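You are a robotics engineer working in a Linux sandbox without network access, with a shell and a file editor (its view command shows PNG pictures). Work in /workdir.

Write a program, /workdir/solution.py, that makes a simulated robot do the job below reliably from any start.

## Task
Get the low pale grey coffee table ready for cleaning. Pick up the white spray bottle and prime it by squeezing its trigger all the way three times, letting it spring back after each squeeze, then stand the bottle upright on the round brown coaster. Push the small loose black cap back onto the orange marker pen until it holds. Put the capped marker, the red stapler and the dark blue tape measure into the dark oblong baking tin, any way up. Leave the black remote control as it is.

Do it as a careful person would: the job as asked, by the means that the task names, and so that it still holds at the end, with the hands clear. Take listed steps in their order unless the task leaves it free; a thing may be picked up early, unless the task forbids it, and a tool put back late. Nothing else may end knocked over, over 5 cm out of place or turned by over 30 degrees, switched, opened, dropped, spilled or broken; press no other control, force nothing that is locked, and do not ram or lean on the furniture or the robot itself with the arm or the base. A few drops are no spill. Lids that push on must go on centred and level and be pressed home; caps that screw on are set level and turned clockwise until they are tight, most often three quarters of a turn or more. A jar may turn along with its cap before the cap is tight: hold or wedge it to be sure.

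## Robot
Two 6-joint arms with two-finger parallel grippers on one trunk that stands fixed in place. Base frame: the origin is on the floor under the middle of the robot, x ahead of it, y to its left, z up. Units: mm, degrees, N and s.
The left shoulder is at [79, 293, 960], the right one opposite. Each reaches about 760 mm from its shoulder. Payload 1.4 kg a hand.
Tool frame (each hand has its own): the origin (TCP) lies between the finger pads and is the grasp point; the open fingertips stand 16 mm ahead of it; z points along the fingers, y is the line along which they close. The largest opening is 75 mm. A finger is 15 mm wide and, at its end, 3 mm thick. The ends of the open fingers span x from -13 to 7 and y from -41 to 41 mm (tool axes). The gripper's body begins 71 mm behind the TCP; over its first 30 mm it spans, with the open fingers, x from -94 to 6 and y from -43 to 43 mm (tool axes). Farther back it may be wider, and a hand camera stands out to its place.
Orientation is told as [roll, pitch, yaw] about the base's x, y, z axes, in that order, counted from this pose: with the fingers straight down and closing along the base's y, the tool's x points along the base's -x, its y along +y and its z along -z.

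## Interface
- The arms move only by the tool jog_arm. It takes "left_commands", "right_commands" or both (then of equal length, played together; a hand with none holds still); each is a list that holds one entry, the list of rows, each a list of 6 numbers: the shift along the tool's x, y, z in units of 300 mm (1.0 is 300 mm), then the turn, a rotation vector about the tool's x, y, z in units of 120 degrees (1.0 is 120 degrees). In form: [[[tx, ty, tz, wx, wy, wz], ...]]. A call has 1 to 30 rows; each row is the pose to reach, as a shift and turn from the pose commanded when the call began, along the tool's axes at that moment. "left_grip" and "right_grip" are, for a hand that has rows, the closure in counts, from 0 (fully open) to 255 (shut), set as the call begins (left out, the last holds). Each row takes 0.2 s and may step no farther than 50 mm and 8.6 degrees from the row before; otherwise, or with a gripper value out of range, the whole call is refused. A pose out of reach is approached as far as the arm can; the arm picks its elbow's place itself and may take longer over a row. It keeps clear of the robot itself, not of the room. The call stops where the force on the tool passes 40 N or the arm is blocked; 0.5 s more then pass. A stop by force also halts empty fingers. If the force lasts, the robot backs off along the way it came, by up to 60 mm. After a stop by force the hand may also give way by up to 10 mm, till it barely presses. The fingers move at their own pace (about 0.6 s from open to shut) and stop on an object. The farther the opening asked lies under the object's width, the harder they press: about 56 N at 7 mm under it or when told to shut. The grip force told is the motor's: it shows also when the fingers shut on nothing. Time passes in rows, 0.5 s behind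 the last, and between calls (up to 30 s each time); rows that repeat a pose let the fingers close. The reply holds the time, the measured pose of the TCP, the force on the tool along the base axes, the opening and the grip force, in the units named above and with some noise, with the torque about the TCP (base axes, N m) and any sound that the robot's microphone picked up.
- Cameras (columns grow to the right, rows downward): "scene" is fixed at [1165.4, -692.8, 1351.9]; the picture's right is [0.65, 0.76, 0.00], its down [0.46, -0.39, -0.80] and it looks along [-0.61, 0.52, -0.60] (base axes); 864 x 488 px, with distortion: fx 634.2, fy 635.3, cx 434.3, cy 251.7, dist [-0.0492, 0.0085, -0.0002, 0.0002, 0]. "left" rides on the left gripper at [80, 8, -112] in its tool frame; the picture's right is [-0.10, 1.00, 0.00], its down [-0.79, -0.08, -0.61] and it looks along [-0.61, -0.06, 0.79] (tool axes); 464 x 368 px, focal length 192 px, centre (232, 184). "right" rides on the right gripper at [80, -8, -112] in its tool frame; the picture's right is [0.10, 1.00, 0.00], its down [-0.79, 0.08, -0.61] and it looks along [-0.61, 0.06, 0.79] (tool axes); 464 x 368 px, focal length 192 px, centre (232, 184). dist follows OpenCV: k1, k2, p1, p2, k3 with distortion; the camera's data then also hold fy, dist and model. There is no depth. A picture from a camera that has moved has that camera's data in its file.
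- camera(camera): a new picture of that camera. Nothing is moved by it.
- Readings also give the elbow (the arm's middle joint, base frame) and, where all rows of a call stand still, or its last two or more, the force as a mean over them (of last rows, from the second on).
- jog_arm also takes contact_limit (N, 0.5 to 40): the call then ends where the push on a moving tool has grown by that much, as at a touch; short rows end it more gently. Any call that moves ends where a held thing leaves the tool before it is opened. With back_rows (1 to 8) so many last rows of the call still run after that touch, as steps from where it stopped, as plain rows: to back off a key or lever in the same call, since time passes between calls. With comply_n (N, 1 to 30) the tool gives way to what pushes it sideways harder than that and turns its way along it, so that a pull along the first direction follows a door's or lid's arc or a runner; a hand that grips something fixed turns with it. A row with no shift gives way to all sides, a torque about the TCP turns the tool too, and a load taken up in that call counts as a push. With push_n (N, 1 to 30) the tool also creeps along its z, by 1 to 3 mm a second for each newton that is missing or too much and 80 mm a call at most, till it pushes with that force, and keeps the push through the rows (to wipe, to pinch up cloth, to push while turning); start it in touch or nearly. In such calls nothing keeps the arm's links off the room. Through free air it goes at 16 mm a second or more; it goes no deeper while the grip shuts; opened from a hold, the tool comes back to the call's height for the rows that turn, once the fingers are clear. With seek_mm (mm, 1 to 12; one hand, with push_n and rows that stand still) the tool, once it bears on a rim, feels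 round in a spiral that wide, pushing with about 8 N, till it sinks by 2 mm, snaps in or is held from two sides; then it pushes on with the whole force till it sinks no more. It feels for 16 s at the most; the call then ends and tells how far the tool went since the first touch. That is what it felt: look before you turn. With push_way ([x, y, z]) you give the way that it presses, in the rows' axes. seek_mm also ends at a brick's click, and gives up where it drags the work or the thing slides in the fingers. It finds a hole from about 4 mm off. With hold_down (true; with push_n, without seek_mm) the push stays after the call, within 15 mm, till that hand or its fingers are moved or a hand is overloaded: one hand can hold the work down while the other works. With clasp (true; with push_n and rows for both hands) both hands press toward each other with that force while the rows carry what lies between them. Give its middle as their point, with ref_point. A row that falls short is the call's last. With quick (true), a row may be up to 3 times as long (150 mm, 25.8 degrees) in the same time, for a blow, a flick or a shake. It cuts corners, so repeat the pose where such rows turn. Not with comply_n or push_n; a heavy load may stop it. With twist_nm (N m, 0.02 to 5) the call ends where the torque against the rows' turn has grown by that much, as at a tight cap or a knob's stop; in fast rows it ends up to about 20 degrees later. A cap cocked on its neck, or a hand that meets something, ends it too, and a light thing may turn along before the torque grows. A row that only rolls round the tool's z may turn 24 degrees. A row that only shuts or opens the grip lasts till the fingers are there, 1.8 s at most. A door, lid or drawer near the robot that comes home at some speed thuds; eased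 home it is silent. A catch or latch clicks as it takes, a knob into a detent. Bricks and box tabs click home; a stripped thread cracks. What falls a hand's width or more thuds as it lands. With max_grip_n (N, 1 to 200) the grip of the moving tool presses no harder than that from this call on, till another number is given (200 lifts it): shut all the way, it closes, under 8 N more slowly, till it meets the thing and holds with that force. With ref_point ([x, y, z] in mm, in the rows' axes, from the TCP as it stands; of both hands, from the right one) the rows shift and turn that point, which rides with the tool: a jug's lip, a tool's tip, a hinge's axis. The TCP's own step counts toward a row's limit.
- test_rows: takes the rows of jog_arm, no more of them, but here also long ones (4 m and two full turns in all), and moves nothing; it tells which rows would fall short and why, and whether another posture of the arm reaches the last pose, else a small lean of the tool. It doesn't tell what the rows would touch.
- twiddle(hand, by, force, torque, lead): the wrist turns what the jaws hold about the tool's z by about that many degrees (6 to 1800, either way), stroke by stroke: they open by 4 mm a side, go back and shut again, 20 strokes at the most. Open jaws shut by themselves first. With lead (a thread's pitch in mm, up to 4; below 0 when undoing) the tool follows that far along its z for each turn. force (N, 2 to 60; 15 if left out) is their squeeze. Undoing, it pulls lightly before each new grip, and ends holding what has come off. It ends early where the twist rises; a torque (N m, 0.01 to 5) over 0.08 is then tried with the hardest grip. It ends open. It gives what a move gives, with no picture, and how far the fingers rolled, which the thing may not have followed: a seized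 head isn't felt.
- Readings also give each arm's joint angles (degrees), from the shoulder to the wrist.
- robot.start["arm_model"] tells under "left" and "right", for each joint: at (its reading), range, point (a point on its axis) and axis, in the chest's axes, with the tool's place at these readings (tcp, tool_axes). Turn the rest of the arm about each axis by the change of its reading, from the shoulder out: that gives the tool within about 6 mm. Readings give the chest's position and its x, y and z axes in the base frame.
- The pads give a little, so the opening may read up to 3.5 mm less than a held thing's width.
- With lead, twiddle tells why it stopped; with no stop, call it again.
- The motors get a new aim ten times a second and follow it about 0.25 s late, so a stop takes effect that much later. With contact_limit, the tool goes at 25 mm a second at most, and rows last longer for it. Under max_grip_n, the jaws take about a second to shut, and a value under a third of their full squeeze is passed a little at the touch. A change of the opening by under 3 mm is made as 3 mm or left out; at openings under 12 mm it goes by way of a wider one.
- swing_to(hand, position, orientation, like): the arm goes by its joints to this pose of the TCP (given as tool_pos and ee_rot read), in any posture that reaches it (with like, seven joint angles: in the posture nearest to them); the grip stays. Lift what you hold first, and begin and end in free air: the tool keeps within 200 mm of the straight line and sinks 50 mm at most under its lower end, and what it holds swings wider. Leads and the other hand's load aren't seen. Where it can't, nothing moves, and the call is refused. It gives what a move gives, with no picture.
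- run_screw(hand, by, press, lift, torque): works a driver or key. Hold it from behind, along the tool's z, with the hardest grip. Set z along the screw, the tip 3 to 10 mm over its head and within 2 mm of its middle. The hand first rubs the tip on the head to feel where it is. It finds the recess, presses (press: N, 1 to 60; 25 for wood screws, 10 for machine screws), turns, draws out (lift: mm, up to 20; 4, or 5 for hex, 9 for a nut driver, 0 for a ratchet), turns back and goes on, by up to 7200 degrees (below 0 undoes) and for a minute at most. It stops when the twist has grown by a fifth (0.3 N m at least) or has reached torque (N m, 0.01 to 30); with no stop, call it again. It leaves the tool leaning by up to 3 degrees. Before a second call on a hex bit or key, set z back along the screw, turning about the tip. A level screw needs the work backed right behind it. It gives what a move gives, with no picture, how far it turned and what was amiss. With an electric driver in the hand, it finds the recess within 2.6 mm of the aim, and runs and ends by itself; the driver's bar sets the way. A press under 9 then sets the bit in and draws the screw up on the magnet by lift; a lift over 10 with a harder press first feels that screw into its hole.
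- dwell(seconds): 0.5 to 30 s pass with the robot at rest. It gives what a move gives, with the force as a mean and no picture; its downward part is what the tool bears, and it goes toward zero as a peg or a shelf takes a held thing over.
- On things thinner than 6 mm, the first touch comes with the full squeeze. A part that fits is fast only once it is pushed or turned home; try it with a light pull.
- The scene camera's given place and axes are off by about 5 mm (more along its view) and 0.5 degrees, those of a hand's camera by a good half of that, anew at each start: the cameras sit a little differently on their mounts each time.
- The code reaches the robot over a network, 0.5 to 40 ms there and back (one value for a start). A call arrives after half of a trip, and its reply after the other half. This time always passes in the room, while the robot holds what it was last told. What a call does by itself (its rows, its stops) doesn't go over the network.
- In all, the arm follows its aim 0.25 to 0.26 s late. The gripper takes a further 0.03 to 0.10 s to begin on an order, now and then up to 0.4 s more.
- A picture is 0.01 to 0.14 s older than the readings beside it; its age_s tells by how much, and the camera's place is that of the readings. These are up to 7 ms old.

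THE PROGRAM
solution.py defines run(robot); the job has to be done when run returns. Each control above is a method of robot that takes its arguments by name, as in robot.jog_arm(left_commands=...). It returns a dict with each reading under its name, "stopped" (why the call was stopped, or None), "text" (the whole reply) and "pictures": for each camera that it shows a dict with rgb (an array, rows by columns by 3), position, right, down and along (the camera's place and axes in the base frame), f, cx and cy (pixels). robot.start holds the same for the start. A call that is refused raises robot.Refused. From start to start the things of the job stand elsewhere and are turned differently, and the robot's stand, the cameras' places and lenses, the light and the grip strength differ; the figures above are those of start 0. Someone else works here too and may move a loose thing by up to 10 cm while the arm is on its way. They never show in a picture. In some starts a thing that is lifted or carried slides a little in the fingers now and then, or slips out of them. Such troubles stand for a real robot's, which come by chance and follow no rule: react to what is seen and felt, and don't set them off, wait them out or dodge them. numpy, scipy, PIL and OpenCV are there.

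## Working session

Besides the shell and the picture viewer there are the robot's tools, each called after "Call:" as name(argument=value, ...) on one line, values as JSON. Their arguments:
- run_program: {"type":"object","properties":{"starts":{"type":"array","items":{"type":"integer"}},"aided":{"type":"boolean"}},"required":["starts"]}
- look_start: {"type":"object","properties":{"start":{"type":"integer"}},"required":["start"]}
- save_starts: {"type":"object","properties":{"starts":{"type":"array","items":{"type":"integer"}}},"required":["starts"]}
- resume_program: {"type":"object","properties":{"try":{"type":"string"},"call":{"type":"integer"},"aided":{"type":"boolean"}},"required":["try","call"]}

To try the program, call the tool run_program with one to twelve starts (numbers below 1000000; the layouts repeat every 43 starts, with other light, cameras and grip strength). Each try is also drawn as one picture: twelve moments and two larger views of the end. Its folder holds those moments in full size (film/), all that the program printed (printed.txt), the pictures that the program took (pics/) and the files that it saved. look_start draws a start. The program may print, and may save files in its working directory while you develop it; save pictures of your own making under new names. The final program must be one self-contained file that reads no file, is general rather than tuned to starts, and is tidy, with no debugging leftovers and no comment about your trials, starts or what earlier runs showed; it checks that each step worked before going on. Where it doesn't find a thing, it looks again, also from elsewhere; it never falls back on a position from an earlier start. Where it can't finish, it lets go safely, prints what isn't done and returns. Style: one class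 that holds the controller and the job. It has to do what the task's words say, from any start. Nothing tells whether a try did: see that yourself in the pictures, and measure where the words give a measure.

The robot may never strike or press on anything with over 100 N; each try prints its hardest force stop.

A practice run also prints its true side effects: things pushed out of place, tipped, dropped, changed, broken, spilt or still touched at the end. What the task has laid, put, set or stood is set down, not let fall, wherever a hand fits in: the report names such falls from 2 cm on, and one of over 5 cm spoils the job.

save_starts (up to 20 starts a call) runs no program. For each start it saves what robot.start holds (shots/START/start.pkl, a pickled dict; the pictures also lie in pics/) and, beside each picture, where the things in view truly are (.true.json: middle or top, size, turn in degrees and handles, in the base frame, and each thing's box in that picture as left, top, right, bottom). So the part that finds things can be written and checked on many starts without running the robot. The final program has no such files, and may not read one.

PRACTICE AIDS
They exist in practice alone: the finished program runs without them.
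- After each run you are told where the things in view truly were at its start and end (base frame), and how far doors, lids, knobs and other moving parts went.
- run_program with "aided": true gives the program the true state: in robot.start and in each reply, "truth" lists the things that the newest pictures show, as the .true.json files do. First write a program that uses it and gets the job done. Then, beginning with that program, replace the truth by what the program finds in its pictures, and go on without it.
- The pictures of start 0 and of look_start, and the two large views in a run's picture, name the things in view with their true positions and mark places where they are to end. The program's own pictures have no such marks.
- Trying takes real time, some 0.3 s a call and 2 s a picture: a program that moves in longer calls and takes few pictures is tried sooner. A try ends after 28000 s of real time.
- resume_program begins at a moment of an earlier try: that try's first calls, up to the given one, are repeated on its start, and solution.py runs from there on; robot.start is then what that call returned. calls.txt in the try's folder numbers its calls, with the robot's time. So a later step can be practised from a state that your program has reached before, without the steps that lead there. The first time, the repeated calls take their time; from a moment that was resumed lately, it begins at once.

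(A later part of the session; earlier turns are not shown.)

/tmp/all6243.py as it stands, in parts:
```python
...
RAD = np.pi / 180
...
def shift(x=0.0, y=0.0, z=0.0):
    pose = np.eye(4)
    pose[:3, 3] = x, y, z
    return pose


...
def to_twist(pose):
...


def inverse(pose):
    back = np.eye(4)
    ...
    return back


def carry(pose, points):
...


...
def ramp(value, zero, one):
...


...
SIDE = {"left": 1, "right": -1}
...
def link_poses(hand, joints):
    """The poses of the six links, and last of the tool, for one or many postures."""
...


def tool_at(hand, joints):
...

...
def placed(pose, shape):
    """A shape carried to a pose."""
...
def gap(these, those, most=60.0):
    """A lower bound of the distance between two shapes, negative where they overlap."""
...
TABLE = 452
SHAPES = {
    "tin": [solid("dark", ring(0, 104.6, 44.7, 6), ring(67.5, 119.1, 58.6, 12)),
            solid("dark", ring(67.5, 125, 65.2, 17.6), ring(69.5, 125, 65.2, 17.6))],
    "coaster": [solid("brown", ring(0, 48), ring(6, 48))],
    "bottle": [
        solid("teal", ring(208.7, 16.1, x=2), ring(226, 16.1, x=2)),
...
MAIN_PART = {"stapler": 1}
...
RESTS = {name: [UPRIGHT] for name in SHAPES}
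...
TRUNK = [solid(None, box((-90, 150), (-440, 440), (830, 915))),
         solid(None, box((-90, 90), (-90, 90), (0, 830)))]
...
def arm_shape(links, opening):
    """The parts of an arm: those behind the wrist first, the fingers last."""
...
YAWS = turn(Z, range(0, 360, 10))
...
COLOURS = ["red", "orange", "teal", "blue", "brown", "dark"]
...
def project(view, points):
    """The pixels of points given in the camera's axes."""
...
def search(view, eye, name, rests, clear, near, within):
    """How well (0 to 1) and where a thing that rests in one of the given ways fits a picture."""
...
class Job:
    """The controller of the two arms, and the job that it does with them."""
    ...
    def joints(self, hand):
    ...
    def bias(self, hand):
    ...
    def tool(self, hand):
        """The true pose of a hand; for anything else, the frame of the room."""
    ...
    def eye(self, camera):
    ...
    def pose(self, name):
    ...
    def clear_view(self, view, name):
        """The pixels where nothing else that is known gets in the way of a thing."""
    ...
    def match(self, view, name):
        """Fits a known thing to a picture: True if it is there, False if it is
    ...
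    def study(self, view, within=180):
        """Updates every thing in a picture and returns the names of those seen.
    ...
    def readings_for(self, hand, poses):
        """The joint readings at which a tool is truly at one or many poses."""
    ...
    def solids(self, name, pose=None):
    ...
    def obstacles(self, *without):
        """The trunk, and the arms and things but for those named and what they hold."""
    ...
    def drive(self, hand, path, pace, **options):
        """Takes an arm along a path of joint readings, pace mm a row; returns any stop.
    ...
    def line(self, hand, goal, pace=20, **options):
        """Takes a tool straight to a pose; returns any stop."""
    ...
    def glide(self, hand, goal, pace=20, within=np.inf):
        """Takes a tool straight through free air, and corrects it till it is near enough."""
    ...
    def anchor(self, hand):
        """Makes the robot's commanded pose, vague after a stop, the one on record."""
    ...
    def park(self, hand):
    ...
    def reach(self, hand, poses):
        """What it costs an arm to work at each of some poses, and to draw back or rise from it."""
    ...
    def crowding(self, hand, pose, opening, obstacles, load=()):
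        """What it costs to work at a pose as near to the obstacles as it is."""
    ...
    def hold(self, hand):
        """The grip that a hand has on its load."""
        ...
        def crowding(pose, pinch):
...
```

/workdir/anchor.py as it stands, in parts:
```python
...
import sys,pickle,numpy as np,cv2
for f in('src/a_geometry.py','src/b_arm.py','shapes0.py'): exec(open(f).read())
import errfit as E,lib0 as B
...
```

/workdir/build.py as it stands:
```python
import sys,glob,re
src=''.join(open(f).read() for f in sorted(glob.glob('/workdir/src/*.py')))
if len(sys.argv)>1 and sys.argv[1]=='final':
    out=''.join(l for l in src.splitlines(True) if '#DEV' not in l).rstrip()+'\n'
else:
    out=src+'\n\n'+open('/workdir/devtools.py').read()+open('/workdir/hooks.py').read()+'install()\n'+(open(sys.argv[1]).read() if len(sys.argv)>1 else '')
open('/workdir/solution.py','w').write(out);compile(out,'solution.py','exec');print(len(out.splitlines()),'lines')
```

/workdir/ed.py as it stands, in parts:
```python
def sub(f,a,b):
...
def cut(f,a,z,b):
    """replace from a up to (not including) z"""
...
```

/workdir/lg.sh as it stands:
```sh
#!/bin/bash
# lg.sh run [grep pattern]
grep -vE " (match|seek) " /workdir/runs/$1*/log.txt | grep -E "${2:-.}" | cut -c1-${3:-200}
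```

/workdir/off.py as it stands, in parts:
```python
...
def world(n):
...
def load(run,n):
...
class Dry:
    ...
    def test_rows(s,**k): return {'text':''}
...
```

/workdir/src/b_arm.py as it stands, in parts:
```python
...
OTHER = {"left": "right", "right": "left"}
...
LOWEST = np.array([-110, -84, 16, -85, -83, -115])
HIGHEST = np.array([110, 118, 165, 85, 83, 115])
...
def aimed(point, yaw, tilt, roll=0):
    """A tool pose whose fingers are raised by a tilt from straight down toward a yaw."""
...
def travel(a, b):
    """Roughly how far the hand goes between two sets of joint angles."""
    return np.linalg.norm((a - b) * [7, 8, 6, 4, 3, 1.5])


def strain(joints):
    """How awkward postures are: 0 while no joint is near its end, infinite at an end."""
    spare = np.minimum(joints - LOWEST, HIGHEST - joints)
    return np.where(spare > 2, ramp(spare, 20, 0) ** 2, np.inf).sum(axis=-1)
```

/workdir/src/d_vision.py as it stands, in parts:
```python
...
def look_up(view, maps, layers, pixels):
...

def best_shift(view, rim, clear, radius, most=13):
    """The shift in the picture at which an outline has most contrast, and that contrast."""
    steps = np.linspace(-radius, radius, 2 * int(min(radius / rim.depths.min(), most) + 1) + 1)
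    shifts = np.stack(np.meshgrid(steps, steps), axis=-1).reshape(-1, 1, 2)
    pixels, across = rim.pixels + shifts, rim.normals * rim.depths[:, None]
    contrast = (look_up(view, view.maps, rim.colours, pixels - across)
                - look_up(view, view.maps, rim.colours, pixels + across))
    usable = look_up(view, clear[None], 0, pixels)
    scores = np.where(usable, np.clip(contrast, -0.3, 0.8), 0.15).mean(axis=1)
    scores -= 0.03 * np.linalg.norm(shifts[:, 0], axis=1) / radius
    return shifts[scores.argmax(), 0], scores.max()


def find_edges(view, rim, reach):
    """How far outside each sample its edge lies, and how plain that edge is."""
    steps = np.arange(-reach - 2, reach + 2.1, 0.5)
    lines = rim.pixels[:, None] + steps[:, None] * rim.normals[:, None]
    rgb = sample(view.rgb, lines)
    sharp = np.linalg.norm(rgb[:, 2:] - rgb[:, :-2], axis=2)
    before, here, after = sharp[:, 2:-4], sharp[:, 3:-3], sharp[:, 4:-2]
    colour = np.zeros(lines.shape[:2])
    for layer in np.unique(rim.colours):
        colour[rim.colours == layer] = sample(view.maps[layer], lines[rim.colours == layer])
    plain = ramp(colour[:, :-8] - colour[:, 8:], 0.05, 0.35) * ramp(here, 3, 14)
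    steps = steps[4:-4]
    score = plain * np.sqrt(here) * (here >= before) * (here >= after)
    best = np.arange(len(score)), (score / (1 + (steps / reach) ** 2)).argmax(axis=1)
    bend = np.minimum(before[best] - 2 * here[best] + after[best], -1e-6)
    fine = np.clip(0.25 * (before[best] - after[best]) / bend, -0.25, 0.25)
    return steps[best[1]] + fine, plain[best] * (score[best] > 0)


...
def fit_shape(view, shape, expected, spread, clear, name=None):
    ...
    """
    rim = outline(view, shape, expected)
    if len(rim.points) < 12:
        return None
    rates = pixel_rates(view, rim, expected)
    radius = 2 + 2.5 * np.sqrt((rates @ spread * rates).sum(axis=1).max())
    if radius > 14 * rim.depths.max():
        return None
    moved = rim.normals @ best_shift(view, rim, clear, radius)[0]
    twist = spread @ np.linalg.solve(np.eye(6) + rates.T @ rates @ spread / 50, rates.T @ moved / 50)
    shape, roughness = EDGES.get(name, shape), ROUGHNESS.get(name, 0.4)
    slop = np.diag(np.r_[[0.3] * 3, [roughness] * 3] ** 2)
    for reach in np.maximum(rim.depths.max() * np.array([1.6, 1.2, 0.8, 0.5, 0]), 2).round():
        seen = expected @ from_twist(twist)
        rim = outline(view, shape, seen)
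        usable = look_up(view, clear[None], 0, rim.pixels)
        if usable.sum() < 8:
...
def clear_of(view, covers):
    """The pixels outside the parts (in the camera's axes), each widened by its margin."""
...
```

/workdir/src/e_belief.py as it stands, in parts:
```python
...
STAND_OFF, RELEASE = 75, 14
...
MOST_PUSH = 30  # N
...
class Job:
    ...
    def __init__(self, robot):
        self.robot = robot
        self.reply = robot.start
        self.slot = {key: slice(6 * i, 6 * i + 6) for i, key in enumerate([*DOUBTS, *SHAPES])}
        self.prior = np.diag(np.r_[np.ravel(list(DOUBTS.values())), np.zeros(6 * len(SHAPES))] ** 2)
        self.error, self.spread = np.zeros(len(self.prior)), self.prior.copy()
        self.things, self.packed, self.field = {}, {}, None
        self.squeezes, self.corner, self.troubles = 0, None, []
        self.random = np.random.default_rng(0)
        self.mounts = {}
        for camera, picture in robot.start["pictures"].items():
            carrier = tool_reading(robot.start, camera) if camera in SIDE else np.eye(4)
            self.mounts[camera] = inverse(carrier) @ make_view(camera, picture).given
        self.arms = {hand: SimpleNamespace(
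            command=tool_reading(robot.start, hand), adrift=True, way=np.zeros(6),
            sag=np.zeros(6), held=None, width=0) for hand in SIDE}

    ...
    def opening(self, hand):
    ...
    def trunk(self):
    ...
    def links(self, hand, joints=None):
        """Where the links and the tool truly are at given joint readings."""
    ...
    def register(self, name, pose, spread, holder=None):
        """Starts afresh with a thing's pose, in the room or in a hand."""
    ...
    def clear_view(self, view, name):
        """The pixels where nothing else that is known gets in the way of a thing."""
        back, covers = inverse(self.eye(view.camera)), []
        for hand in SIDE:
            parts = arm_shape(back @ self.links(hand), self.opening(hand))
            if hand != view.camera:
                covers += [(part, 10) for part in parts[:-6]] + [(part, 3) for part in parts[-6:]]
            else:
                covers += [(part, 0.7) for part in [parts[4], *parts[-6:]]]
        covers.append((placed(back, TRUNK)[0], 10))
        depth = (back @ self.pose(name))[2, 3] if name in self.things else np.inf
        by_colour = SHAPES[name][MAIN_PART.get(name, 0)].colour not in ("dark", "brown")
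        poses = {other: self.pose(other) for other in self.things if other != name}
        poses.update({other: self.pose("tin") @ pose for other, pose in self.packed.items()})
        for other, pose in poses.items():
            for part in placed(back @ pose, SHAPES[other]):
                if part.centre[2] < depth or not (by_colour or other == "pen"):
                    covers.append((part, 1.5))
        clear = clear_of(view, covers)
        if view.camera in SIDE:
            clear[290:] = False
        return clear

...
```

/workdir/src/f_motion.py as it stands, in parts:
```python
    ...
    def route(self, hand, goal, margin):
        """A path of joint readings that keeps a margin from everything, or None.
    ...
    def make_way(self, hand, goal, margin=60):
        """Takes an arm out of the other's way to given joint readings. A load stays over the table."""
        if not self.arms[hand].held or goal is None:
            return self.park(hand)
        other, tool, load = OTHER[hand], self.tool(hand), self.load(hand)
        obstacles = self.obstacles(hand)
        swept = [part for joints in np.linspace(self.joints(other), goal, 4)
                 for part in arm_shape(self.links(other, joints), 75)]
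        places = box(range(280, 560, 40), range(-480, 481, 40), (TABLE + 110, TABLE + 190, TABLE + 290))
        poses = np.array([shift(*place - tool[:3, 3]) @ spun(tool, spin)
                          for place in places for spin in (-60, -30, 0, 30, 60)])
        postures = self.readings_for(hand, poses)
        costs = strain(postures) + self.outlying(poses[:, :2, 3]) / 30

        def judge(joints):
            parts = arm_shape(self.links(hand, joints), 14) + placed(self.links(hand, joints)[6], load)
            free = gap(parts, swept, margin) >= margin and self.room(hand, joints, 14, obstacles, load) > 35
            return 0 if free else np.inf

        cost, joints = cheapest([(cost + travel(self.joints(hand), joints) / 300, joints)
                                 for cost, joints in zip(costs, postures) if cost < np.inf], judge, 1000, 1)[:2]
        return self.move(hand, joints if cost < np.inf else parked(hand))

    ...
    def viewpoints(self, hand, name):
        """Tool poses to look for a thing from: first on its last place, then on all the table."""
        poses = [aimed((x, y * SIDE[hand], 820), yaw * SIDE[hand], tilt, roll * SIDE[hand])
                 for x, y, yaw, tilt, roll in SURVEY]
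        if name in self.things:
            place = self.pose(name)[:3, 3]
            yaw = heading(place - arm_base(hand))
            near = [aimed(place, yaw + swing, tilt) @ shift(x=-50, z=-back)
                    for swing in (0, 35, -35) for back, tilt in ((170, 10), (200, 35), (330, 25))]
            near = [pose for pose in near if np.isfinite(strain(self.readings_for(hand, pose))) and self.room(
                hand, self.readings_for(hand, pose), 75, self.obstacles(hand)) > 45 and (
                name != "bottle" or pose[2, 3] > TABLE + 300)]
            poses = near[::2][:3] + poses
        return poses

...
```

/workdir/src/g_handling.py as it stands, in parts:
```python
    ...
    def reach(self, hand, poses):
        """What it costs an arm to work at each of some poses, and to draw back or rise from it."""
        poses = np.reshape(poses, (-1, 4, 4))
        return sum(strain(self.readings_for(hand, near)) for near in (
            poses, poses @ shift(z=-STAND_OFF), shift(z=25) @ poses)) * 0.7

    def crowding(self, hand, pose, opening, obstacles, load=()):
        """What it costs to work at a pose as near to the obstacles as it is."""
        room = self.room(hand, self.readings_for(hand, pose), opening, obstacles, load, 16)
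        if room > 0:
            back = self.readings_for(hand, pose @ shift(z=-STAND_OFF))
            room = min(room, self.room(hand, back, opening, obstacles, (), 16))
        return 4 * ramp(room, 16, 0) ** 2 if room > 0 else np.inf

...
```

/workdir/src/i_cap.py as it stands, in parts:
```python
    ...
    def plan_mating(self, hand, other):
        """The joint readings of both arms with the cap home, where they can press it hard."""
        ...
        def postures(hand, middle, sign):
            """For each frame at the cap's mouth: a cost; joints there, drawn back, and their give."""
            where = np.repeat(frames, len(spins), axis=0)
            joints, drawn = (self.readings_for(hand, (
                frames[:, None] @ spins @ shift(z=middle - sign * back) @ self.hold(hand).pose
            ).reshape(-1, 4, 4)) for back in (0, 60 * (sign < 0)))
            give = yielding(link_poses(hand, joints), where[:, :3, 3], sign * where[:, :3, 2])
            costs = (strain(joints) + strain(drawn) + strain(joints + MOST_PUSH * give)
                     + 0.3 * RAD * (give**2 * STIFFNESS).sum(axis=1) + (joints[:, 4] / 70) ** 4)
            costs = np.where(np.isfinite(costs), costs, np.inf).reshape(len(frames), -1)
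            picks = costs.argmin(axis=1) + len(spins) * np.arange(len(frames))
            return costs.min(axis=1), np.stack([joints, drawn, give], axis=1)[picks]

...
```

```bash
cd /workdir; cat dev.py devtools.py | head -60; cat > edg.py <<'E'
from off import *
# edg.py name size run:id ... : crop, colour map and edge samples of a fit
name,size=sys.argv[1],int(sys.argv[2]);T=[];G=Job.match.__globals__
for a in sys.argv[3:]:
    run,n=a.split(':');j,v=load(run,int(n));rec=[];old=G['find_edges']
    def fe(view,rim,reach): r=old(view,rim,reach);rec.append((rim,*r));return r
    G['find_edges']=fe;ok=j.match(v,name);G['find_edges']=old
    c=project(v,carry(inverse(j.eye(v.camera))@j.pose(name),(20*Z if name in('pen','marker') else 0*Z)));o=np.clip(np.rint(c-size/2),0,v.size-size).astype(int);k=320//size
    cr=lambda im:cv2.resize(im[o[1]:o[1]+size,o[0]:o[0]+size].copy(),None,fx=k,fy=k,interpolation=cv2.INTER_NEAREST)
    im=cr(v.rgb.astype(np.uint8)[...,::-1]);m=v.maps[COLOURS.index(SHAPES[name][MAIN_PART.get(name,0)].colour)];m=cr(np.dstack([(np.clip((m-m.min())/np.ptp(m),0,1)*255).astype(np.uint8)]*3))
    m[...,0][~cr(j.clear_view(v,name).astype(np.uint8)).astype(bool)]=140
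    if rec:
        rim,off,pl=rec[-1]
        for p,nn,f,w in zip(rim.pixels,rim.normals,off,pl):
            a_,b_=[tuple(((q-o+.5)*k).astype(int)) for q in(p,p+nn*f)];cv2.line(im,a_,b_,(255,0,0),1);cv2.circle(im,b_,2,(0,int(255*w),int(255*(1-w))),-1)
    cv2.putText(im,f'{a[-9:]} {ok}',(5,20),0,.55,(0,255,255),2);T.append(np.vstack([im,m]))
cv2.imwrite('v/o.jpg',np.hstack(T),[1,90])
E
python edg.py pen 64 022_start0:39 022_start0:42 022_start2:54 022_start6:51 022_start6:54 022_start6:43
```

```text
import sys,pickle,json,os,glob,time
VERBOSE=[0]
def LOG(*a):
    if VERBOSE[0]: print(*a)
def SHOW(*a): pass
def SAVE(*a): pass
def source(): return ''.join(open(f).read() for f in sorted(glob.glob('/workdir/src/*.py')))
open(f'/tmp/all{os.getpid()}.py','w').write(source());exec(compile(source(),f'/tmp/all{os.getpid()}.py','exec'))
np.set_printoptions(precision=2,suppress=True,linewidth=170,legacy='1.25')
exec(open('/workdir/devtools.py').read())
NAMES={'bottle':'spray bottle','coaster':'coaster','pen':'marker pen','cap':'marker cap','tin':'loaf tin','stapler':'stapler','tape':'tape measure','remote':'remote control'}
def truth(s):
    T={}
    for c in ['left','right','scene']:
        for t in json.load(open(f'/workdir/shots/{s}/pics/000_{c}.true.json'))['things']: T[t['name']]=t
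    return T
def true_pose(n,t):
    c=t['centre']
    if n=='pen': return shift(*c)@turn(Z,t['yaw'])@turn(X,90)
    if n=='cap': return shift(*c[:2],467.5)
    return shift(c[0],c[1],452)@turn(Z,t['yaw'])
def true_poses(s):
    T=truth(s);return {n:true_pose(n,T[m]) for n,m in NAMES.items() if m in T}
def draw(im,view,shape,seen,k=1,col=(0,255,0),off=(0,0)):
    for p in shape:
        c=carry(seen,p.points)
        if c[:,2].min()>5:
            h=cv2.convexHull(((project(view,c)-off+.5)*k-.5).astype(np.float32));cv2.polylines(im,[np.rint(np.clip(h,-9999,9999)*16).astype(np.int32)],True,col,1,cv2.LINE_AA,4)
def perr(n,A,B):
    d=np.linalg.norm(A[:2,3]-B[:2,3]);k=2 if n=='pen' else 0;a=wrap(heading(A[:2,k])-heading(B[:2,k]))
    if n in('tin','remote'): a=(a+90)%180-90
    if n in('cap','coaster'): a=0
    return d,a
def overlay(j,view,text='',names=None,k=2):
    k=k if view.camera in SIDE else max(1,k//2);rgb=view.raw['rgb'] if view.camera in SIDE else view.rgb.astype(np.uint8)
    im=cv2.resize(rgb[:300 if view.camera in SIDE else 999,:,::-1].copy(),None,fx=k,fy=k,interpolation=cv2.INTER_CUBIC);back=inverse(j.eye(view.camera))
    for n in j.things if names is None else names: draw(im,view,[p for p in SHAPES[n] if p.colour or n!='bottle' or names is None],back@j.pose(n),k)
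    for h in SIDE: draw(im,view,placed(j.tool(h),fingers(j.opening(h)))[::3],back,k,(0,200,255))
    cv2.putText(im,text,(5,im.shape[0]-8),0,.7,(0,255,255),2);return im
```

View /workdir/v/o.jpg

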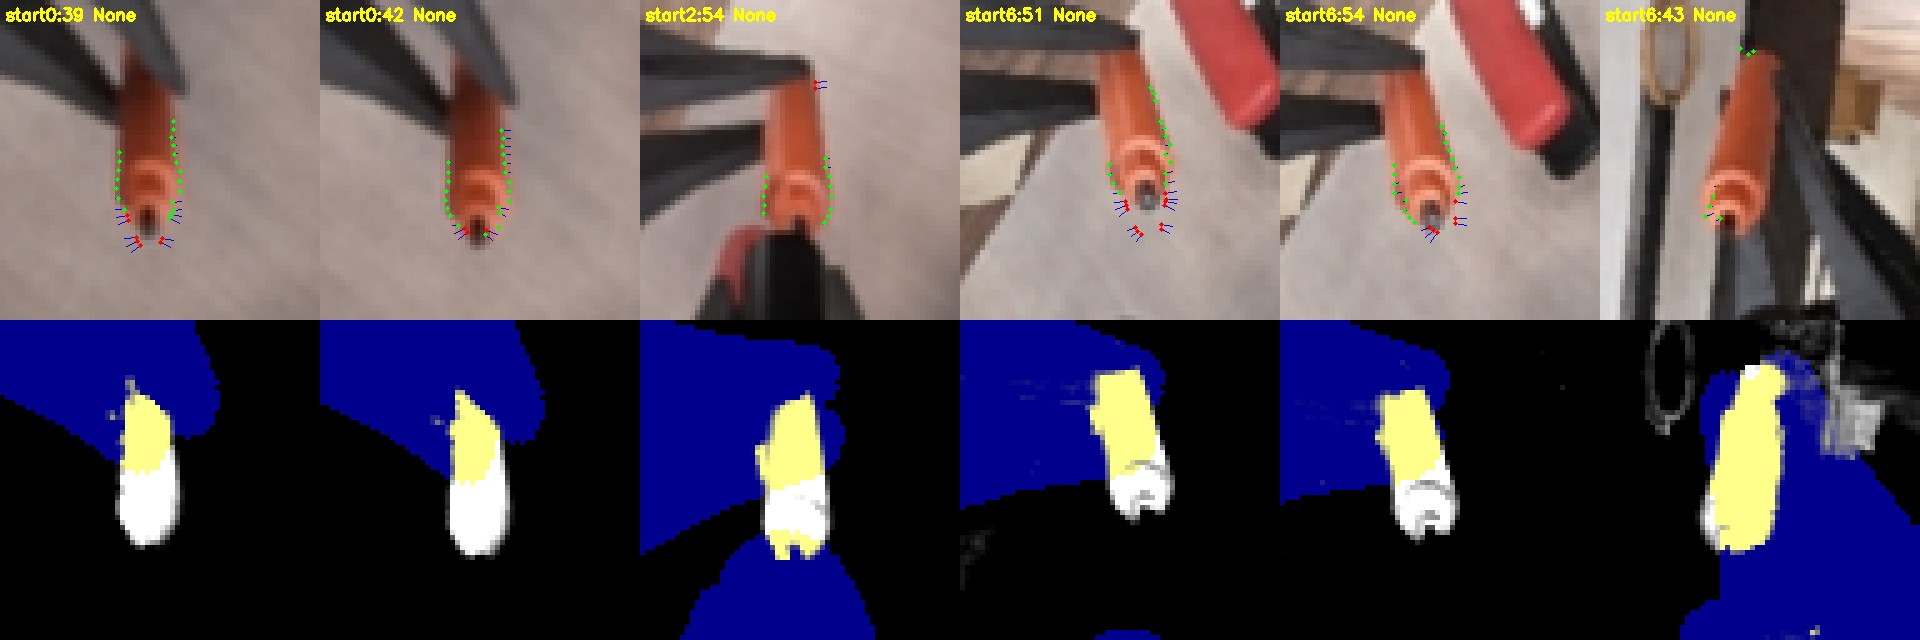

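```bash
cd /workdir; cat > /tmp/t1.py <<'E'
import sys;sys.path.insert(0,'/workdir')
from off import *
for run,name,t in (('022_start5','cap',179.1),('022_start6','stapler',358.8)):
    L=open(f'/workdir/runs/{run}/log.txt').read().splitlines();n=[int(l.split()[2]) for l in L if ' PIC ' in l and float(l.split()[0])<t][-1]
    j,v=load(run,n);j.study(v);D=[json.loads(l) for l in open(f'/workdir/runs/{run}/drive.txt')];d=[d for d in D if d[-1]<=t+.05][-1]
    aim=np.array(d[4]);print(run,n,d[0],aim,j.joints('right'),j.bias('left'),j.error[j.slot['trunk']])
    S=arm_shape(link_poses('left',aim),40);print('trunk',[[round(gap([p],[q],200)) for p in S] for q in TRUNK]);print('other',[round(gap([p],arm_shape(link_poses('right',j.aim('right')),75),200)) for p in S])
    print([P[:3,3].round() for P in link_poses('left',aim)])
E
timeout 100 python /tmp/t1.py; ls x*.py; grep -l "meet the robot" runs/*/*.txt | head
```

```text
022_start5 36 left [-58.54 104.51  43.61   5.36  10.99  19.24] [-30.   20.  114.7  25.3   0.1  -0.2] [-1.13  1.01  0.33 -1.39  0.51 -0.45] [-0.17 -1.33  1.33  4.74 -1.67 -2.79]
trunk [[-72, 18, 107, 143, 200, 200, 200, 200, 200, 200, 200, 200, 200], [34, 78, 167, 193, 180, 195, 183, 200, 200, 200, 200, 191, 180]]
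other [200, 199, 200, 200, 200, 200, 200, 200, 200, 200, 200, 200, 200]
[array([ 60., 300., 960.]), array([ 70., 283., 960.]), array([204.,  65., 894.]), array([298., -89., 717.]), array([ 315., -117.,  651.]), array([ 315., -117.,  651.]), array([ 320., -158.,  484.])]
022_start6 97 left [-61.93 100.39  49.6   -1.88  29.17  35.45] [-29.8  19.3 115.6  24.6   0.3   0.5] [3.39 1.13 0.57 2.27 0.73 4.91] [ 0.08 -1.34 -2.39 -1.91 -6.09 -4.73]
trunk [[-51, 5, 84, 124, 176, 200, 200, 200, 200, 200, 200, 200, 198], [34, 65, 144, 158, 143, 184, 193, 200, 200, 200, 147, 140, 132]]
other [200, 174, 200, 200, 200, 200, 200, 200, 200, 200, 200, 200, 200]
[array([ 60., 300., 960.]), array([ 69., 282., 960.]), array([192.,  53., 912.]), array([ 274., -101.,  730.]), array([ 292., -135.,  667.]), array([ 292., -135.,  667.]), array([ 265., -210.,  515.])]
x1.py
x2.py
x3.py
x4.py
x5.py
x6.py
runs/021_start1/log.txt
runs/021_start2/log.txt
runs/022_start5/log.txt
runs/022_start6/log.txt
```

```bash
cd /workdir; cat > x7.py <<'E'
import re
def run(robot):
    j=Job(robot)
    for h in SIDE:
        j.anchor(h);j.glide(h, shift(z=max(10, 830 - j.tool(h)[2, 3])) @ j.tool(h), 40);j.park(h)
    for h,s in SIDE.items():
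        for q1 in range(-100,61,10):
            qs=[np.array([s*(30+q1)/2,45,90,15,0,0]),np.array([s*q1,70,80,10,0,0])]+[np.array([s*q1,q2,75,0,0,0]) for q2 in np.arange(84,118.1,1.5)]
            back=inverse(j.arms[h].command);tw=np.array([to_twist(back@tool_at(h,q)) for q in qs])
            try: t=robot.test_rows(**{h+'_commands':[np.c_[tw[:,3:]/300,tw[:,:3]/120].tolist()]})['text']
            except robot.Refused as e: t=str(e)
            m=re.search(r'fall short: row ([\d, ]+)\((.*?);',t)
            if m:
                rows=[int(x) for x in m.group(1).split(',')];q=qs[rows[0]-1]
                print(h,q1,q[1],rows[:3],m.group(2)[-22:],[round(gap([p],TRUNK[:1],200)) for p in arm_shape(link_poses(h,q),40)[:2]])
            else: print(h,q1,t[:60])
E
python build.py x7.py
```

```text
1957 lines
```

Call:
run_program(starts=[5], aided=true)

```text
start 5: the program ran to its end; ended at 11 s after 44 calls; force stops 0; side effects: none; picture: runs/023_start5/film.png
truly, at the start (base frame, mm): spray bottle middle [520.0, -4.0, 587.0], turned -70.0 degrees; spray bottle trigger middle [508.0, 31.0, 677.0], turned to -0.0 degrees (shut 0.0, open 20.0); coaster middle [511.0, -157.0, 455.0], turned -49.0 degrees; marker pen middle [348.0, -151.0, 459.0], turned 107.0 degrees; loaf tin middle [318.0, 40.0, 487.0], turned -91.0 degrees; stapler middle [279.0, -274.0, 468.0], turned 96.0 degrees; tape measure middle [325.0, 207.0, 485.0], turned 161.0 degrees; stapler arm middle [279.0, -273.0, 493.0], turned to -0.0 degrees (shut 0.0, open 9.0); coffee table middle [416.0, 150.0, 225.0], turned 0.0 degrees; marker cap middle [231.0, -100.0, 467.0], turned 0.0 degrees
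truly, at the end (base frame, mm): spray bottle middle [520.0, -4.0, 587.0], turned -70.0 degrees; spray bottle trigger middle [508.0, 31.0, 677.0], turned to -0.0 degrees (shut 0.0, open 20.0); coaster middle [511.0, -157.0, 455.0], turned -49.0 degrees; marker pen middle [348.0, -151.0, 459.0], turned 107.0 degrees; loaf tin middle [318.0, 40.0, 487.0], turned -91.0 degrees; stapler middle [279.0, -274.0, 468.0], turned 96.0 degrees; tape measure middle [325.0, 207.0, 485.0], turned 161.0 degrees; stapler arm middle [279.0, -273.0, 493.0], turned to -0.0 degrees (shut 0.0, open 9.0)
truly, parts that move: spray bottle trigger turns from 0 (shut) to 20 (open) degrees: -0 at the start, -0 to -0 on the way, -0 at the end; stapler arm turns from 0 (shut) to 9 (open) degrees: -0 at the start, -0 to -0 on the way, -0 at the end
left -100 70 [2, 3, 4]  meet the robot's body [16, -89]
left -90 70 [2, 3, 4]  meet the robot's body [16, -89]
left -80 70 [2, 3, 4]  meet the robot's body [16, -85]
left -70 84.0 [3, 4, 5]  meet the robot's body [6, -33]
left -60 100.5 [14, 15, 16]  meet the robot's body [-52, 13]
left -50 every row is in reach
left -40 every row is in reach
left -30 every row is in reach
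left -20 every row is in reach
left -10 every row is in reach
left 0 every row is in reach
left 10 every row is in reach
left 20 every row is in reach
left 30 every row is in reach
left 40 every row is in reach
left 50 every row is in reach
left 60 every row is in reach
right -100 70 [2, 3, 4]  meet the robot's body [16, -89]
right -90 70 [2, 3, 4]  meet the robot's body [16, -89]
right -80 70 [2, 3, 4]  meet the robot's body [16, -85]
right -70 84.0 [3, 4, 5]  meet the robot's body [6, -33]
right -60 100.5 [14, 15, 16]  meet the robot's body [-52, 13]
right -50 every row is in reach
right -40 every row is in reach
right -30 every row is in reach
right -20 every row is in reach
right -10 every row is in reach
right 0 every row is in reach
right 10 every row is in reach
right 20 every row is in reach
right 30 every row is in reach
right 40 every row is in reach
right 50 every row is in reach
right 60 every row is in reach
```

```bash
cd /workdir; ./lg.sh 022_start6 "squeez|glide" | awk '$1>40 && $1<140' | tr '\n' ';' ; echo; for s in 0 2 5; do ./lg.sh 022_start$s "squeez"| tr '\n' ';'; echo; done; ./lg.sh 022_start6 "PIC|truth" 200| awk '$1>90 && $1<135'; cat > /tmp/t1.py <<'E'
import sys;sys.path.insert(0,'/workdir')
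from off import *
run='022_start2';L=open(f'/workdir/runs/{run}/log.txt').read().splitlines();n=[int(l.split()[2]) for l in L if ' PIC ' in l and float(l.split()[0])<96.3]
print(n[-4:],[l for l in L if 92<float(l.split()[0])<96.3 and ('bottle' in l or 'coaster' in l)])
for k in n[-4:]:
  j,v=load(run,k);j.study(v);g=j.hold('left');print(to_twist(g.pose))
  P=j.pose('coaster')@shift(z=6)@YAWS;c=j.reach('left',P@g.pose);print(c[c<99].round(1),[j.crowding('left',p@g.pose,39,j.obstacles('bottle',*SIDE,'coaster'),j.solids('bottle',inverse(g.pose))) for p in P[c<99]], j.pose('coaster')[:3,3])
E
timeout 100 python /tmp/t1.py
```

```text
  51.2 glide left 5.7 0.9;  52.3 glide left 2.7 0.4;  54.2 glide left 3.1 0.5;  55.8 glide left 7.6 0.8;  57.4 glide left 2.7 0.5;  58.5 glide left 3.7 0.7;  67.8 glide left 1.5 0.4;  69.5 glide left 1.9 0.6;  70.8 glide left 6.5 0.8;  72.2 glide left 6.8 0.7;  74.0 glide left 3.2 0.4;  81.1 glide left 6.4 0.5;  81.1 squeeze plan 1.8 [480. -30. 502.];  92.7 glide right 1.2 0.2;  94.8 glide right 3.9 0.7;  96.2 glide right 1.2 0.3;  99.1 squeezed 50.2; 104.5 squeezed 48.0; 109.9 squeezed 41.9; 114.7 squeeze plan 0.87 [480. -30. 502.]; 128.1 glide right 1.0 0.7; 130.3 glide right 3.1 0.2; 131.8 glide right 0.9 0.3; 134.8 squeezed 48.6; 139.8 glide right 1.7 0.5;
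  60.5 squeeze plan 1.62 [ 510. -120.  502.];  79.1 squeezed 49.9;  84.0 squeezed 49.1;  89.4 squeezed 49.1;
  56.8 squeeze plan 2.22 [390.  30. 502.];  78.0 squeezed 49.0;  82.7 squeezed 47.5;  87.4 squeezed 47.8;
  63.1 squeeze plan 1.64 [330.  30. 557.];  89.9 squeezed 49.0;  95.2 squeezed 48.8; 100.5 squeezed 49.1;
  90.3 PIC 17 right
  90.3 truth {'spray bottle': ([473.0, -26.0, 635.0], 9.0, 1)}
  92.7 PIC 18 right
  92.7 truth {'spray bottle': ([473.0, -26.0, 635.0], 9.0, 1)}
  96.2 PIC 19 right
  96.2 truth {'spray bottle': ([473.0, -26.0, 636.0], 9.0, 1)}
  99.1 PIC 20 right
  99.1 truth {'spray bottle': ([469.0, -29.0, 634.0], 9.0, 1)}
 104.5 PIC 21 right
 104.5 truth {'spray bottle': ([469.0, -31.0, 635.0], 9.0, 1)}
 109.9 PIC 22 right
 109.9 truth {'spray bottle': ([464.0, -32.0, 636.0], 8.0, 3)}
 114.7 PIC 23 scene
 114.7 truth {'spray bottle': ([470.0, -29.0, 638.0], 9.0, 2)}
 121.4 PIC 24 scene
 121.4 truth {'spray bottle': ([473.0, -29.0, 639.0], 9.0, 1)}
 125.8 PIC 25 right
 125.8 truth {'spray bottle': ([473.0, -28.0, 638.0], 9.0, 1)}
 128.1 PIC 26 right
 128.1 truth {'spray bottle': ([473.0, -28.0, 638.0], 9.0, 1)}
 131.8 PIC 27 right
 131.8 truth {'spray bottle': ([473.0, -28.0, 638.0], 9.0, 1)}
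 134.8 PIC 28 right
 134.8 truth {'spray bottle': ([469.0, -30.0, 637.0], 9.0, 2)}
[20, 21, 22, 23] ['  92.2 CHECKPOINT standbottle call 94', '  96.2 match scene coaster (0.82, 1.0, 0.1)', '  96.2 match scene bottle (0.87, 1.0, 5.2)', "  96.2 truth {'spray bottle': ([396.0, 17.0, 628.0], -162.0, 4)}", '  96.2 match left coaster (1.0, 0.36, 1.7)', '  96.2 match left bottle None', '  96.2 match left bottle None', "  96.2 truth {'spray bottle': ([396.0, 17.0, 628.0], -162.0, 4)}", "  96.2 TROUBLE the coaster is out of reach [('stand_bottle', 1604)]"]
[176.82  -0.79 -30.99  -0.61   0.98 260.36]
[0.6 0.  0.  0.  0.  0.  0.  0.  0.  0.  0.  0.  0.2] [0.0, 0.0, 0.0, 0.0, 0.0, 0.0, 0.0, 0.0, 0.0, 0.0, 0.0, 0.0, 0.0] [575.43 118.52 451.37]
[176.82  -0.79 -30.98  -0.63   0.98 260.35]
[0.6 0.  0.  0.  0.  0.  0.  0.  0.  0.  0.  0.  0.2] [0.0, 0.0, 0.0, 0.0, 0.0, 0.0, 0.0, 0.0, 0.0, 0.0, 0.0, 0.0, 0.0] [575.43 118.52 451.37]
[177.84   0.77 -23.68  -1.72   1.13 265.24]
[0.8 0.8] [0.0, 0.0] [575.49 118.4  451.36]
[177.68   0.61 -23.73  -2.37   1.14 266.08]
[] [] [575.52 118.37 451.37]
```

```bash
cd /workdir; python zoom.py 022_start6 bottle 200 19 20 21 22 27 28 >/dev/null; cat > /tmp/t2.py <<'E'
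import sys;sys.path.insert(0,'/workdir')
from off import *
T=[]
for n in (19,20,21,22,27,28):
    j,v=load('022_start6',n);im=v.raw['rgb'][90:290,130:330,::-1];T.append(cv2.resize((255*(im/255.)**.7).astype(np.uint8),None,fx=1.6,fy=1.6,interpolation=cv2.INTER_CUBIC))
cv2.imwrite('/workdir/v/o.jpg',np.hstack(T))
E
python /tmp/t2.py; ./lg.sh 022_start2 "truth" | awk '$1>50 && $1<120' | cut -c1-100 | uniq -f1
```

```text
  56.8 truth {'spray bottle': ([592.0, 305.0, 606.0], -152.0, 1)}
  63.1 truth {'spray bottle': ([396.0, 16.0, 632.0], -161.0, 1)}
  72.2 truth {'spray bottle': ([396.0, 16.0, 631.0], -161.0, 1)}
  75.7 truth {'spray bottle': ([396.0, 17.0, 631.0], -161.0, 1)}
  78.0 truth {'spray bottle': ([399.0, 19.0, 631.0], -161.0, 1)}
  82.7 truth {'spray bottle': ([404.0, 21.0, 630.0], -162.0, 5)}
  87.4 truth {'spray bottle': ([403.0, 21.0, 630.0], -162.0, 5)}
  96.2 truth {'spray bottle': ([396.0, 17.0, 628.0], -162.0, 4)}
  98.1 truth {'spray bottle': ([396.0, 18.0, 650.0], -162.0, 4)}
 102.9 truth {'spray bottle': ([569.0, 231.0, 623.0], -120.0, 1)}
```

View /workdir/v/o.jpg

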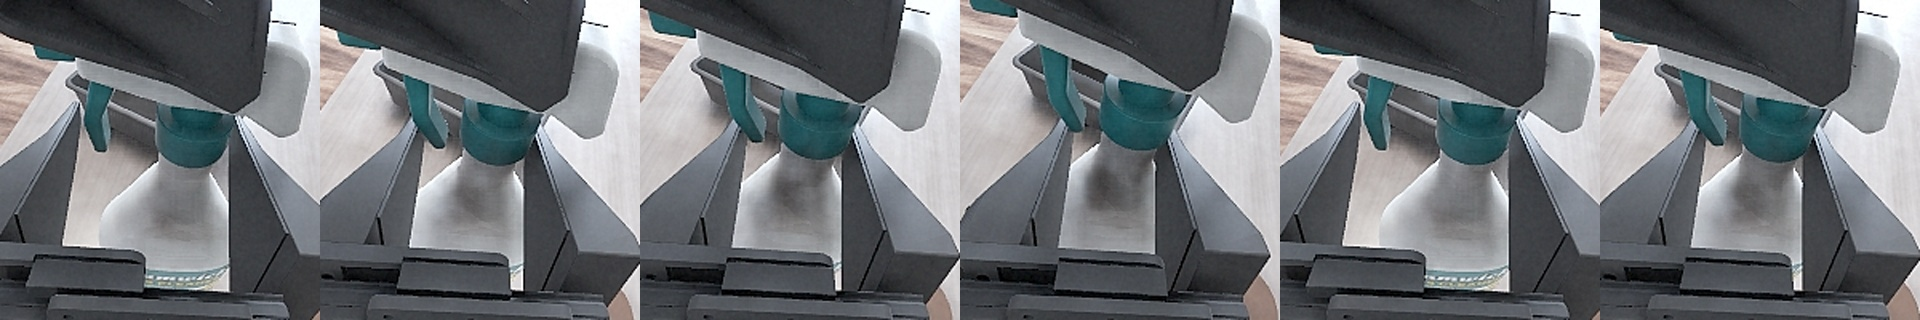

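```bash
cd /workdir; cat > /tmp/t1.py <<'E'
import sys;sys.path.insert(0,'/workdir')
from off import *
run='022_start2'
for k in (21,23):
  j,v=load(run,k);j.study(v);g=j.hold('left');print(to_twist(g.pose),g.pose)
  P=j.pose('coaster')@shift(z=6)@YAWS;print(np.c_[j.readings_for('left',P@g.pose),j.readings_for('left',P@g.pose@shift(z=-75))][::3].round())
E
timeout 100 python /tmp/t1.py
```

```text
[176.82  -0.79 -30.98  -0.63   0.98 260.35] [[  0.94  -0.01  -0.34  -0.63]
 [ -0.01  -1.    -0.01   0.98]
 [ -0.34   0.01  -0.94 260.35]
 [  0.     0.     0.     1.  ]]
[[ -20.   nan   nan   nan    8.  160.  -19.   nan   nan   nan    8.  161.]
 [ -20.   nan   nan   nan   16.  131.  -18.   nan   nan   nan   15.  133.]
 [ -20.   nan   nan   nan   20.  100.  -17.   nan   nan   nan   20.  103.]
 [ -20.   83.   25.   63.   18.   68.  -17.   72.   31.   68.   18.   71.]
 [ -20.   74.   44.   45.   11.   37.  -19.   61.   55.   48.   12.   39.]
 [ -21.   72.   49.   39.    2.    8.  -21.   57.   62.   41.    2.    8.]
 [ -22.   74.   45.   43.   -9.  -21.  -23.   60.   57.   45.   -9.  -23.]
 [ -22.   82.   29.   58.  -16.  -52.  -25.   69.   39.   62.  -17.  -54.]
 [ -23.   nan   nan   nan  -20.  -83.  -25.   nan   nan   nan  -20.  -86.]
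 [ -22.   nan   nan   nan  -18. -115.  -25.   nan   nan   nan  -17. -117.]
 [ -22.   nan   nan   nan  -11. -144.  -23.   nan   nan   nan  -11. -145.]
 [ -21.   nan   nan   nan   -2. -172.  -21.   nan   nan   nan   -2. -172.]]
[177.68   0.61 -23.73  -2.37   1.14 266.08] [[  0.96   0.01  -0.26  -2.37]
 [  0.01  -1.    -0.01   1.14]
 [ -0.26   0.01  -0.96 266.08]
 [  0.     0.     0.     1.  ]]
[[ -21.   nan   nan   nan    7.  158.  -20.   nan   nan   nan    7.  159.]
 [ -21.   nan   nan   nan   13.  128.  -19.   nan   nan   nan   13.  130.]
 [ -21.   nan   nan   nan   15.   97.  -19.   nan   nan   nan   15.  100.]
 [ -21.   nan   nan   nan   14.   66.  -19.   nan   nan   nan   14.   68.]
 [ -21.   nan   nan   nan    8.   36.  -20.   69.   37.   61.    9.   37.]
 [ -21.   85.   21.   58.    1.    7.  -21.   66.   42.   56.    1.    7.]
 [ -21.   nan   nan   nan   -7.  -22.  -22.   69.   35.   61.   -7.  -23.]
 [ -21.   nan   nan   nan  -13.  -52.  -23.   nan   nan   nan  -13.  -54.]
 [ -21.   nan   nan   nan  -15.  -82.  -23.   nan   nan   nan  -15.  -84.]
 [ -21.   nan   nan   nan  -13. -113.  -22.   nan   nan   nan  -13. -115.]
 [ -21.   nan   nan   nan   -8. -143.  -22.   nan   nan   nan   -8. -144.]
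 [ -21.   nan   nan   nan   -1. -172.  -21.   nan   nan   nan   -1. -172.]]
```

```bash
cd /workdir; cat > /tmp/e6.py <<'E'
import sys;sys.path.insert(0,'/workdir')
from ed import *
cut('b_arm.py','def strain(joints):',None,'''def strain(hand, joints):
    """How awkward postures are: 0 while no joint is near its end, infinite at an end.

    A nearly straight elbow gains little reach, and a low one may meet the trunk.
    """
    yaw, shoulder = joints[..., 0] * RAD, joints[..., 1] * RAD
    ahead = (20 + 264 * np.sin(shoulder)) * np.cos(np.minimum(SIDE[hand] * yaw, 0))
    elbow = np.maximum((ahead - 150) / 2, 88 - joints[..., 1])
    spare = np.minimum((joints - LOWEST) * [1, 1, 0.4, 1, 1, 1], HIGHEST - joints)
    spare = np.concatenate([spare, elbow[..., None]], axis=-1)
    return np.where(spare > 2, ramp(spare, 20, 0) ** 2, np.inf).sum(axis=-1)

''')
sub('f_motion.py','costs = strain(postures)','costs = strain(hand, postures)')
sub('f_motion.py','np.isfinite(strain(self.readings_for(hand, pose)))','np.isfinite(self.reach(hand, pose)[0])')
cut('g_handling.py','        poses = np.reshape(poses, (-1, 4, 4))','    def crowding','''        poses = np.reshape(poses, (-1, 4, 4))
        postures = [self.readings_for(hand, near)
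                    for near in (poses, poses @ shift(z=-STAND_OFF), shift(z=25) @ poses)]
        return 0.7 * sum(strain(hand, joints) for joints in postures) + self.distrust(hand, postures[0])

    def distrust(self, hand, postures):
        """A cost for postures near those in which an arm had a mishap."""
        return sum(4 * np.exp(-(np.nan_to_num(travel(postures, joints)) / 130) ** 2)
                   for joints in self.arms[hand].mishaps)

''')
sub('b_arm.py','[7, 8, 6, 4, 3, 1.5])','[7, 8, 6, 4, 3, 1.5], axis=-1)')
sub('e_belief.py','sag=np.zeros(6), held=None, width=0)','sag=np.zeros(6), held=None, width=0, mishaps=[])')
sub('i_cap.py','''(strain(joints) + strain(drawn) + strain(joints + MOST_PUSH * give)
''','''(sum(strain(hand, near) for near in (joints, drawn, joints + MOST_PUSH * give))
                     + self.distrust(hand, joints)
''')
# vision
sub('d_vision.py','def best_shift(view, rim, clear, radius, most=13):\n    """The shift in the picture at which an outline has most contrast, and that contrast."""',
 'def best_shift(view, rim, clear, radius, most=13, hopeful=False):\n    """The shift in the picture at which an outline has most contrast, and that contrast.\n\n    If hopeful, a strong colour also counts where it may be covered.\n    """')
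sub('d_vision.py','''    usable = look_up(view, clear[None], 0, pixels)
    scores =''','''    usable = look_up(view, clear[None], 0, pixels)
    usable |= hopeful & (contrast > 0.15) & (rim.colours < COLOURS.index("brown"))
    scores =''')
sub('d_vision.py','best_shift(view, rim, clear, radius)[0]','best_shift(view, rim, clear, radius, hopeful=True)[0]')
cut('e_belief.py','        back, covers = inverse(self.eye(view.camera)), []','        clear = clear_of(view, covers)','''        back = inverse(self.eye(view.camera))
        covers, neighbours = [(placed(back, TRUNK)[0], 10)], []
        for hand in SIDE:
            parts = arm_shape(back @ self.links(hand), self.opening(hand))
            if hand == view.camera:
                covers += [(part, 0.7) for part in [parts[4], *parts[-6:]]]
            elif name in self.things and self.things[name].holder == hand:
                covers += [(part, 1) for part in parts[-6::3]]
                neighbours += [(part, 4) for part in parts[:-6] + parts[-5:-3] + parts[-2:]]
            else:
                covers += [(part, 10) for part in parts[:-6]] + [(part, 3) for part in parts[-6:]]
        poses = {other: self.pose(other) for other in self.things if other != name}
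        poses.update({other: self.pose("tin") @ pose for other, pose in self.packed.items()})
        for other, pose in poses.items():
            (covers if other == "pen" else neighbours).extend(
                (part, 1.5) for part in placed(back @ pose, SHAPES[other]))
        # What lies behind a thing matters only if the thing has no strong colour.
        faint = SHAPES[name][MAIN_PART.get(name, 0)].colour in ("dark", "brown")
        depth = (back @ self.pose(name))[2, 3] if name in self.things and not faint else np.inf
        covers += [(part, margin) for part, margin in neighbours if part.centre[2] < depth]
''')
E
python /tmp/e6.py; python edg.py pen 64 022_start0:39 022_start0:42 022_start2:54 022_start6:51 022_start6:54 022_start6:43
cat > t_mate.py <<'E'
from off import *
import multiprocessing
G=Job.route.__globals__
def one(a):
    hand,x,yaw,tilt,ct=a;L=[];G['LOG']=lambda *a:L.append(a)
    j=world(0);other=OTHER[hand]
    for n,h,p in (('pen',hand,aimed((x,0,TABLE+18),yaw,tilt)),('cap',other,aimed((0,0,TABLE+25),0,ct))):
        j.register(n,inverse(p)@RESTS[n][0],np.zeros((6,6)),h);j.arms[h].held=n;j.arms[h].width=14;j.reply=dict(j.reply);j.reply[h+'_width']=14
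    try: q=j.plan_mating(hand,other);P=j.links(hand,q[0])[6]@j.things['pen'].pose
    except RuntimeError: return '  -  '
    return '%5.1f'%L[-1][1]
if __name__=='__main__':
  with multiprocessing.Pool(2) as p:
    for yaw in (0,180):
      for x in (-46,-10,20):
        for ct in (0,35):
          print('nose to camera' if yaw==0 else 'butt to camera',x,'cap tilt',ct,*p.map(one,[('right',x,yaw,t,ct) for t in (-30,0,30)]),flush=True)
E
OMP_NUM_THREADS=1 timeout 560 python t_mate.py
```

```text
nose to camera -46 cap tilt 0   -     4.3   5.6
nose to camera -46 cap tilt 35   -     4.3   4.6
nose to camera -10 cap tilt 0   -     -     5.6
nose to camera -10 cap tilt 35   -     4.8   5.8
nose to camera 20 cap tilt 0   -     -     -  
nose to camera 20 cap tilt 35   -     -     -  
butt to camera -46 cap tilt 0   4.3   4.1   3.8
butt to camera -46 cap tilt 35   3.8   3.8   3.8
butt to camera -10 cap tilt 0   5.1   4.5   4.8
butt to camera -10 cap tilt 35   4.6   4.2   4.1
butt to camera 20 cap tilt 0   -     -     -  
butt to camera 20 cap tilt 35   -     -     -  
```

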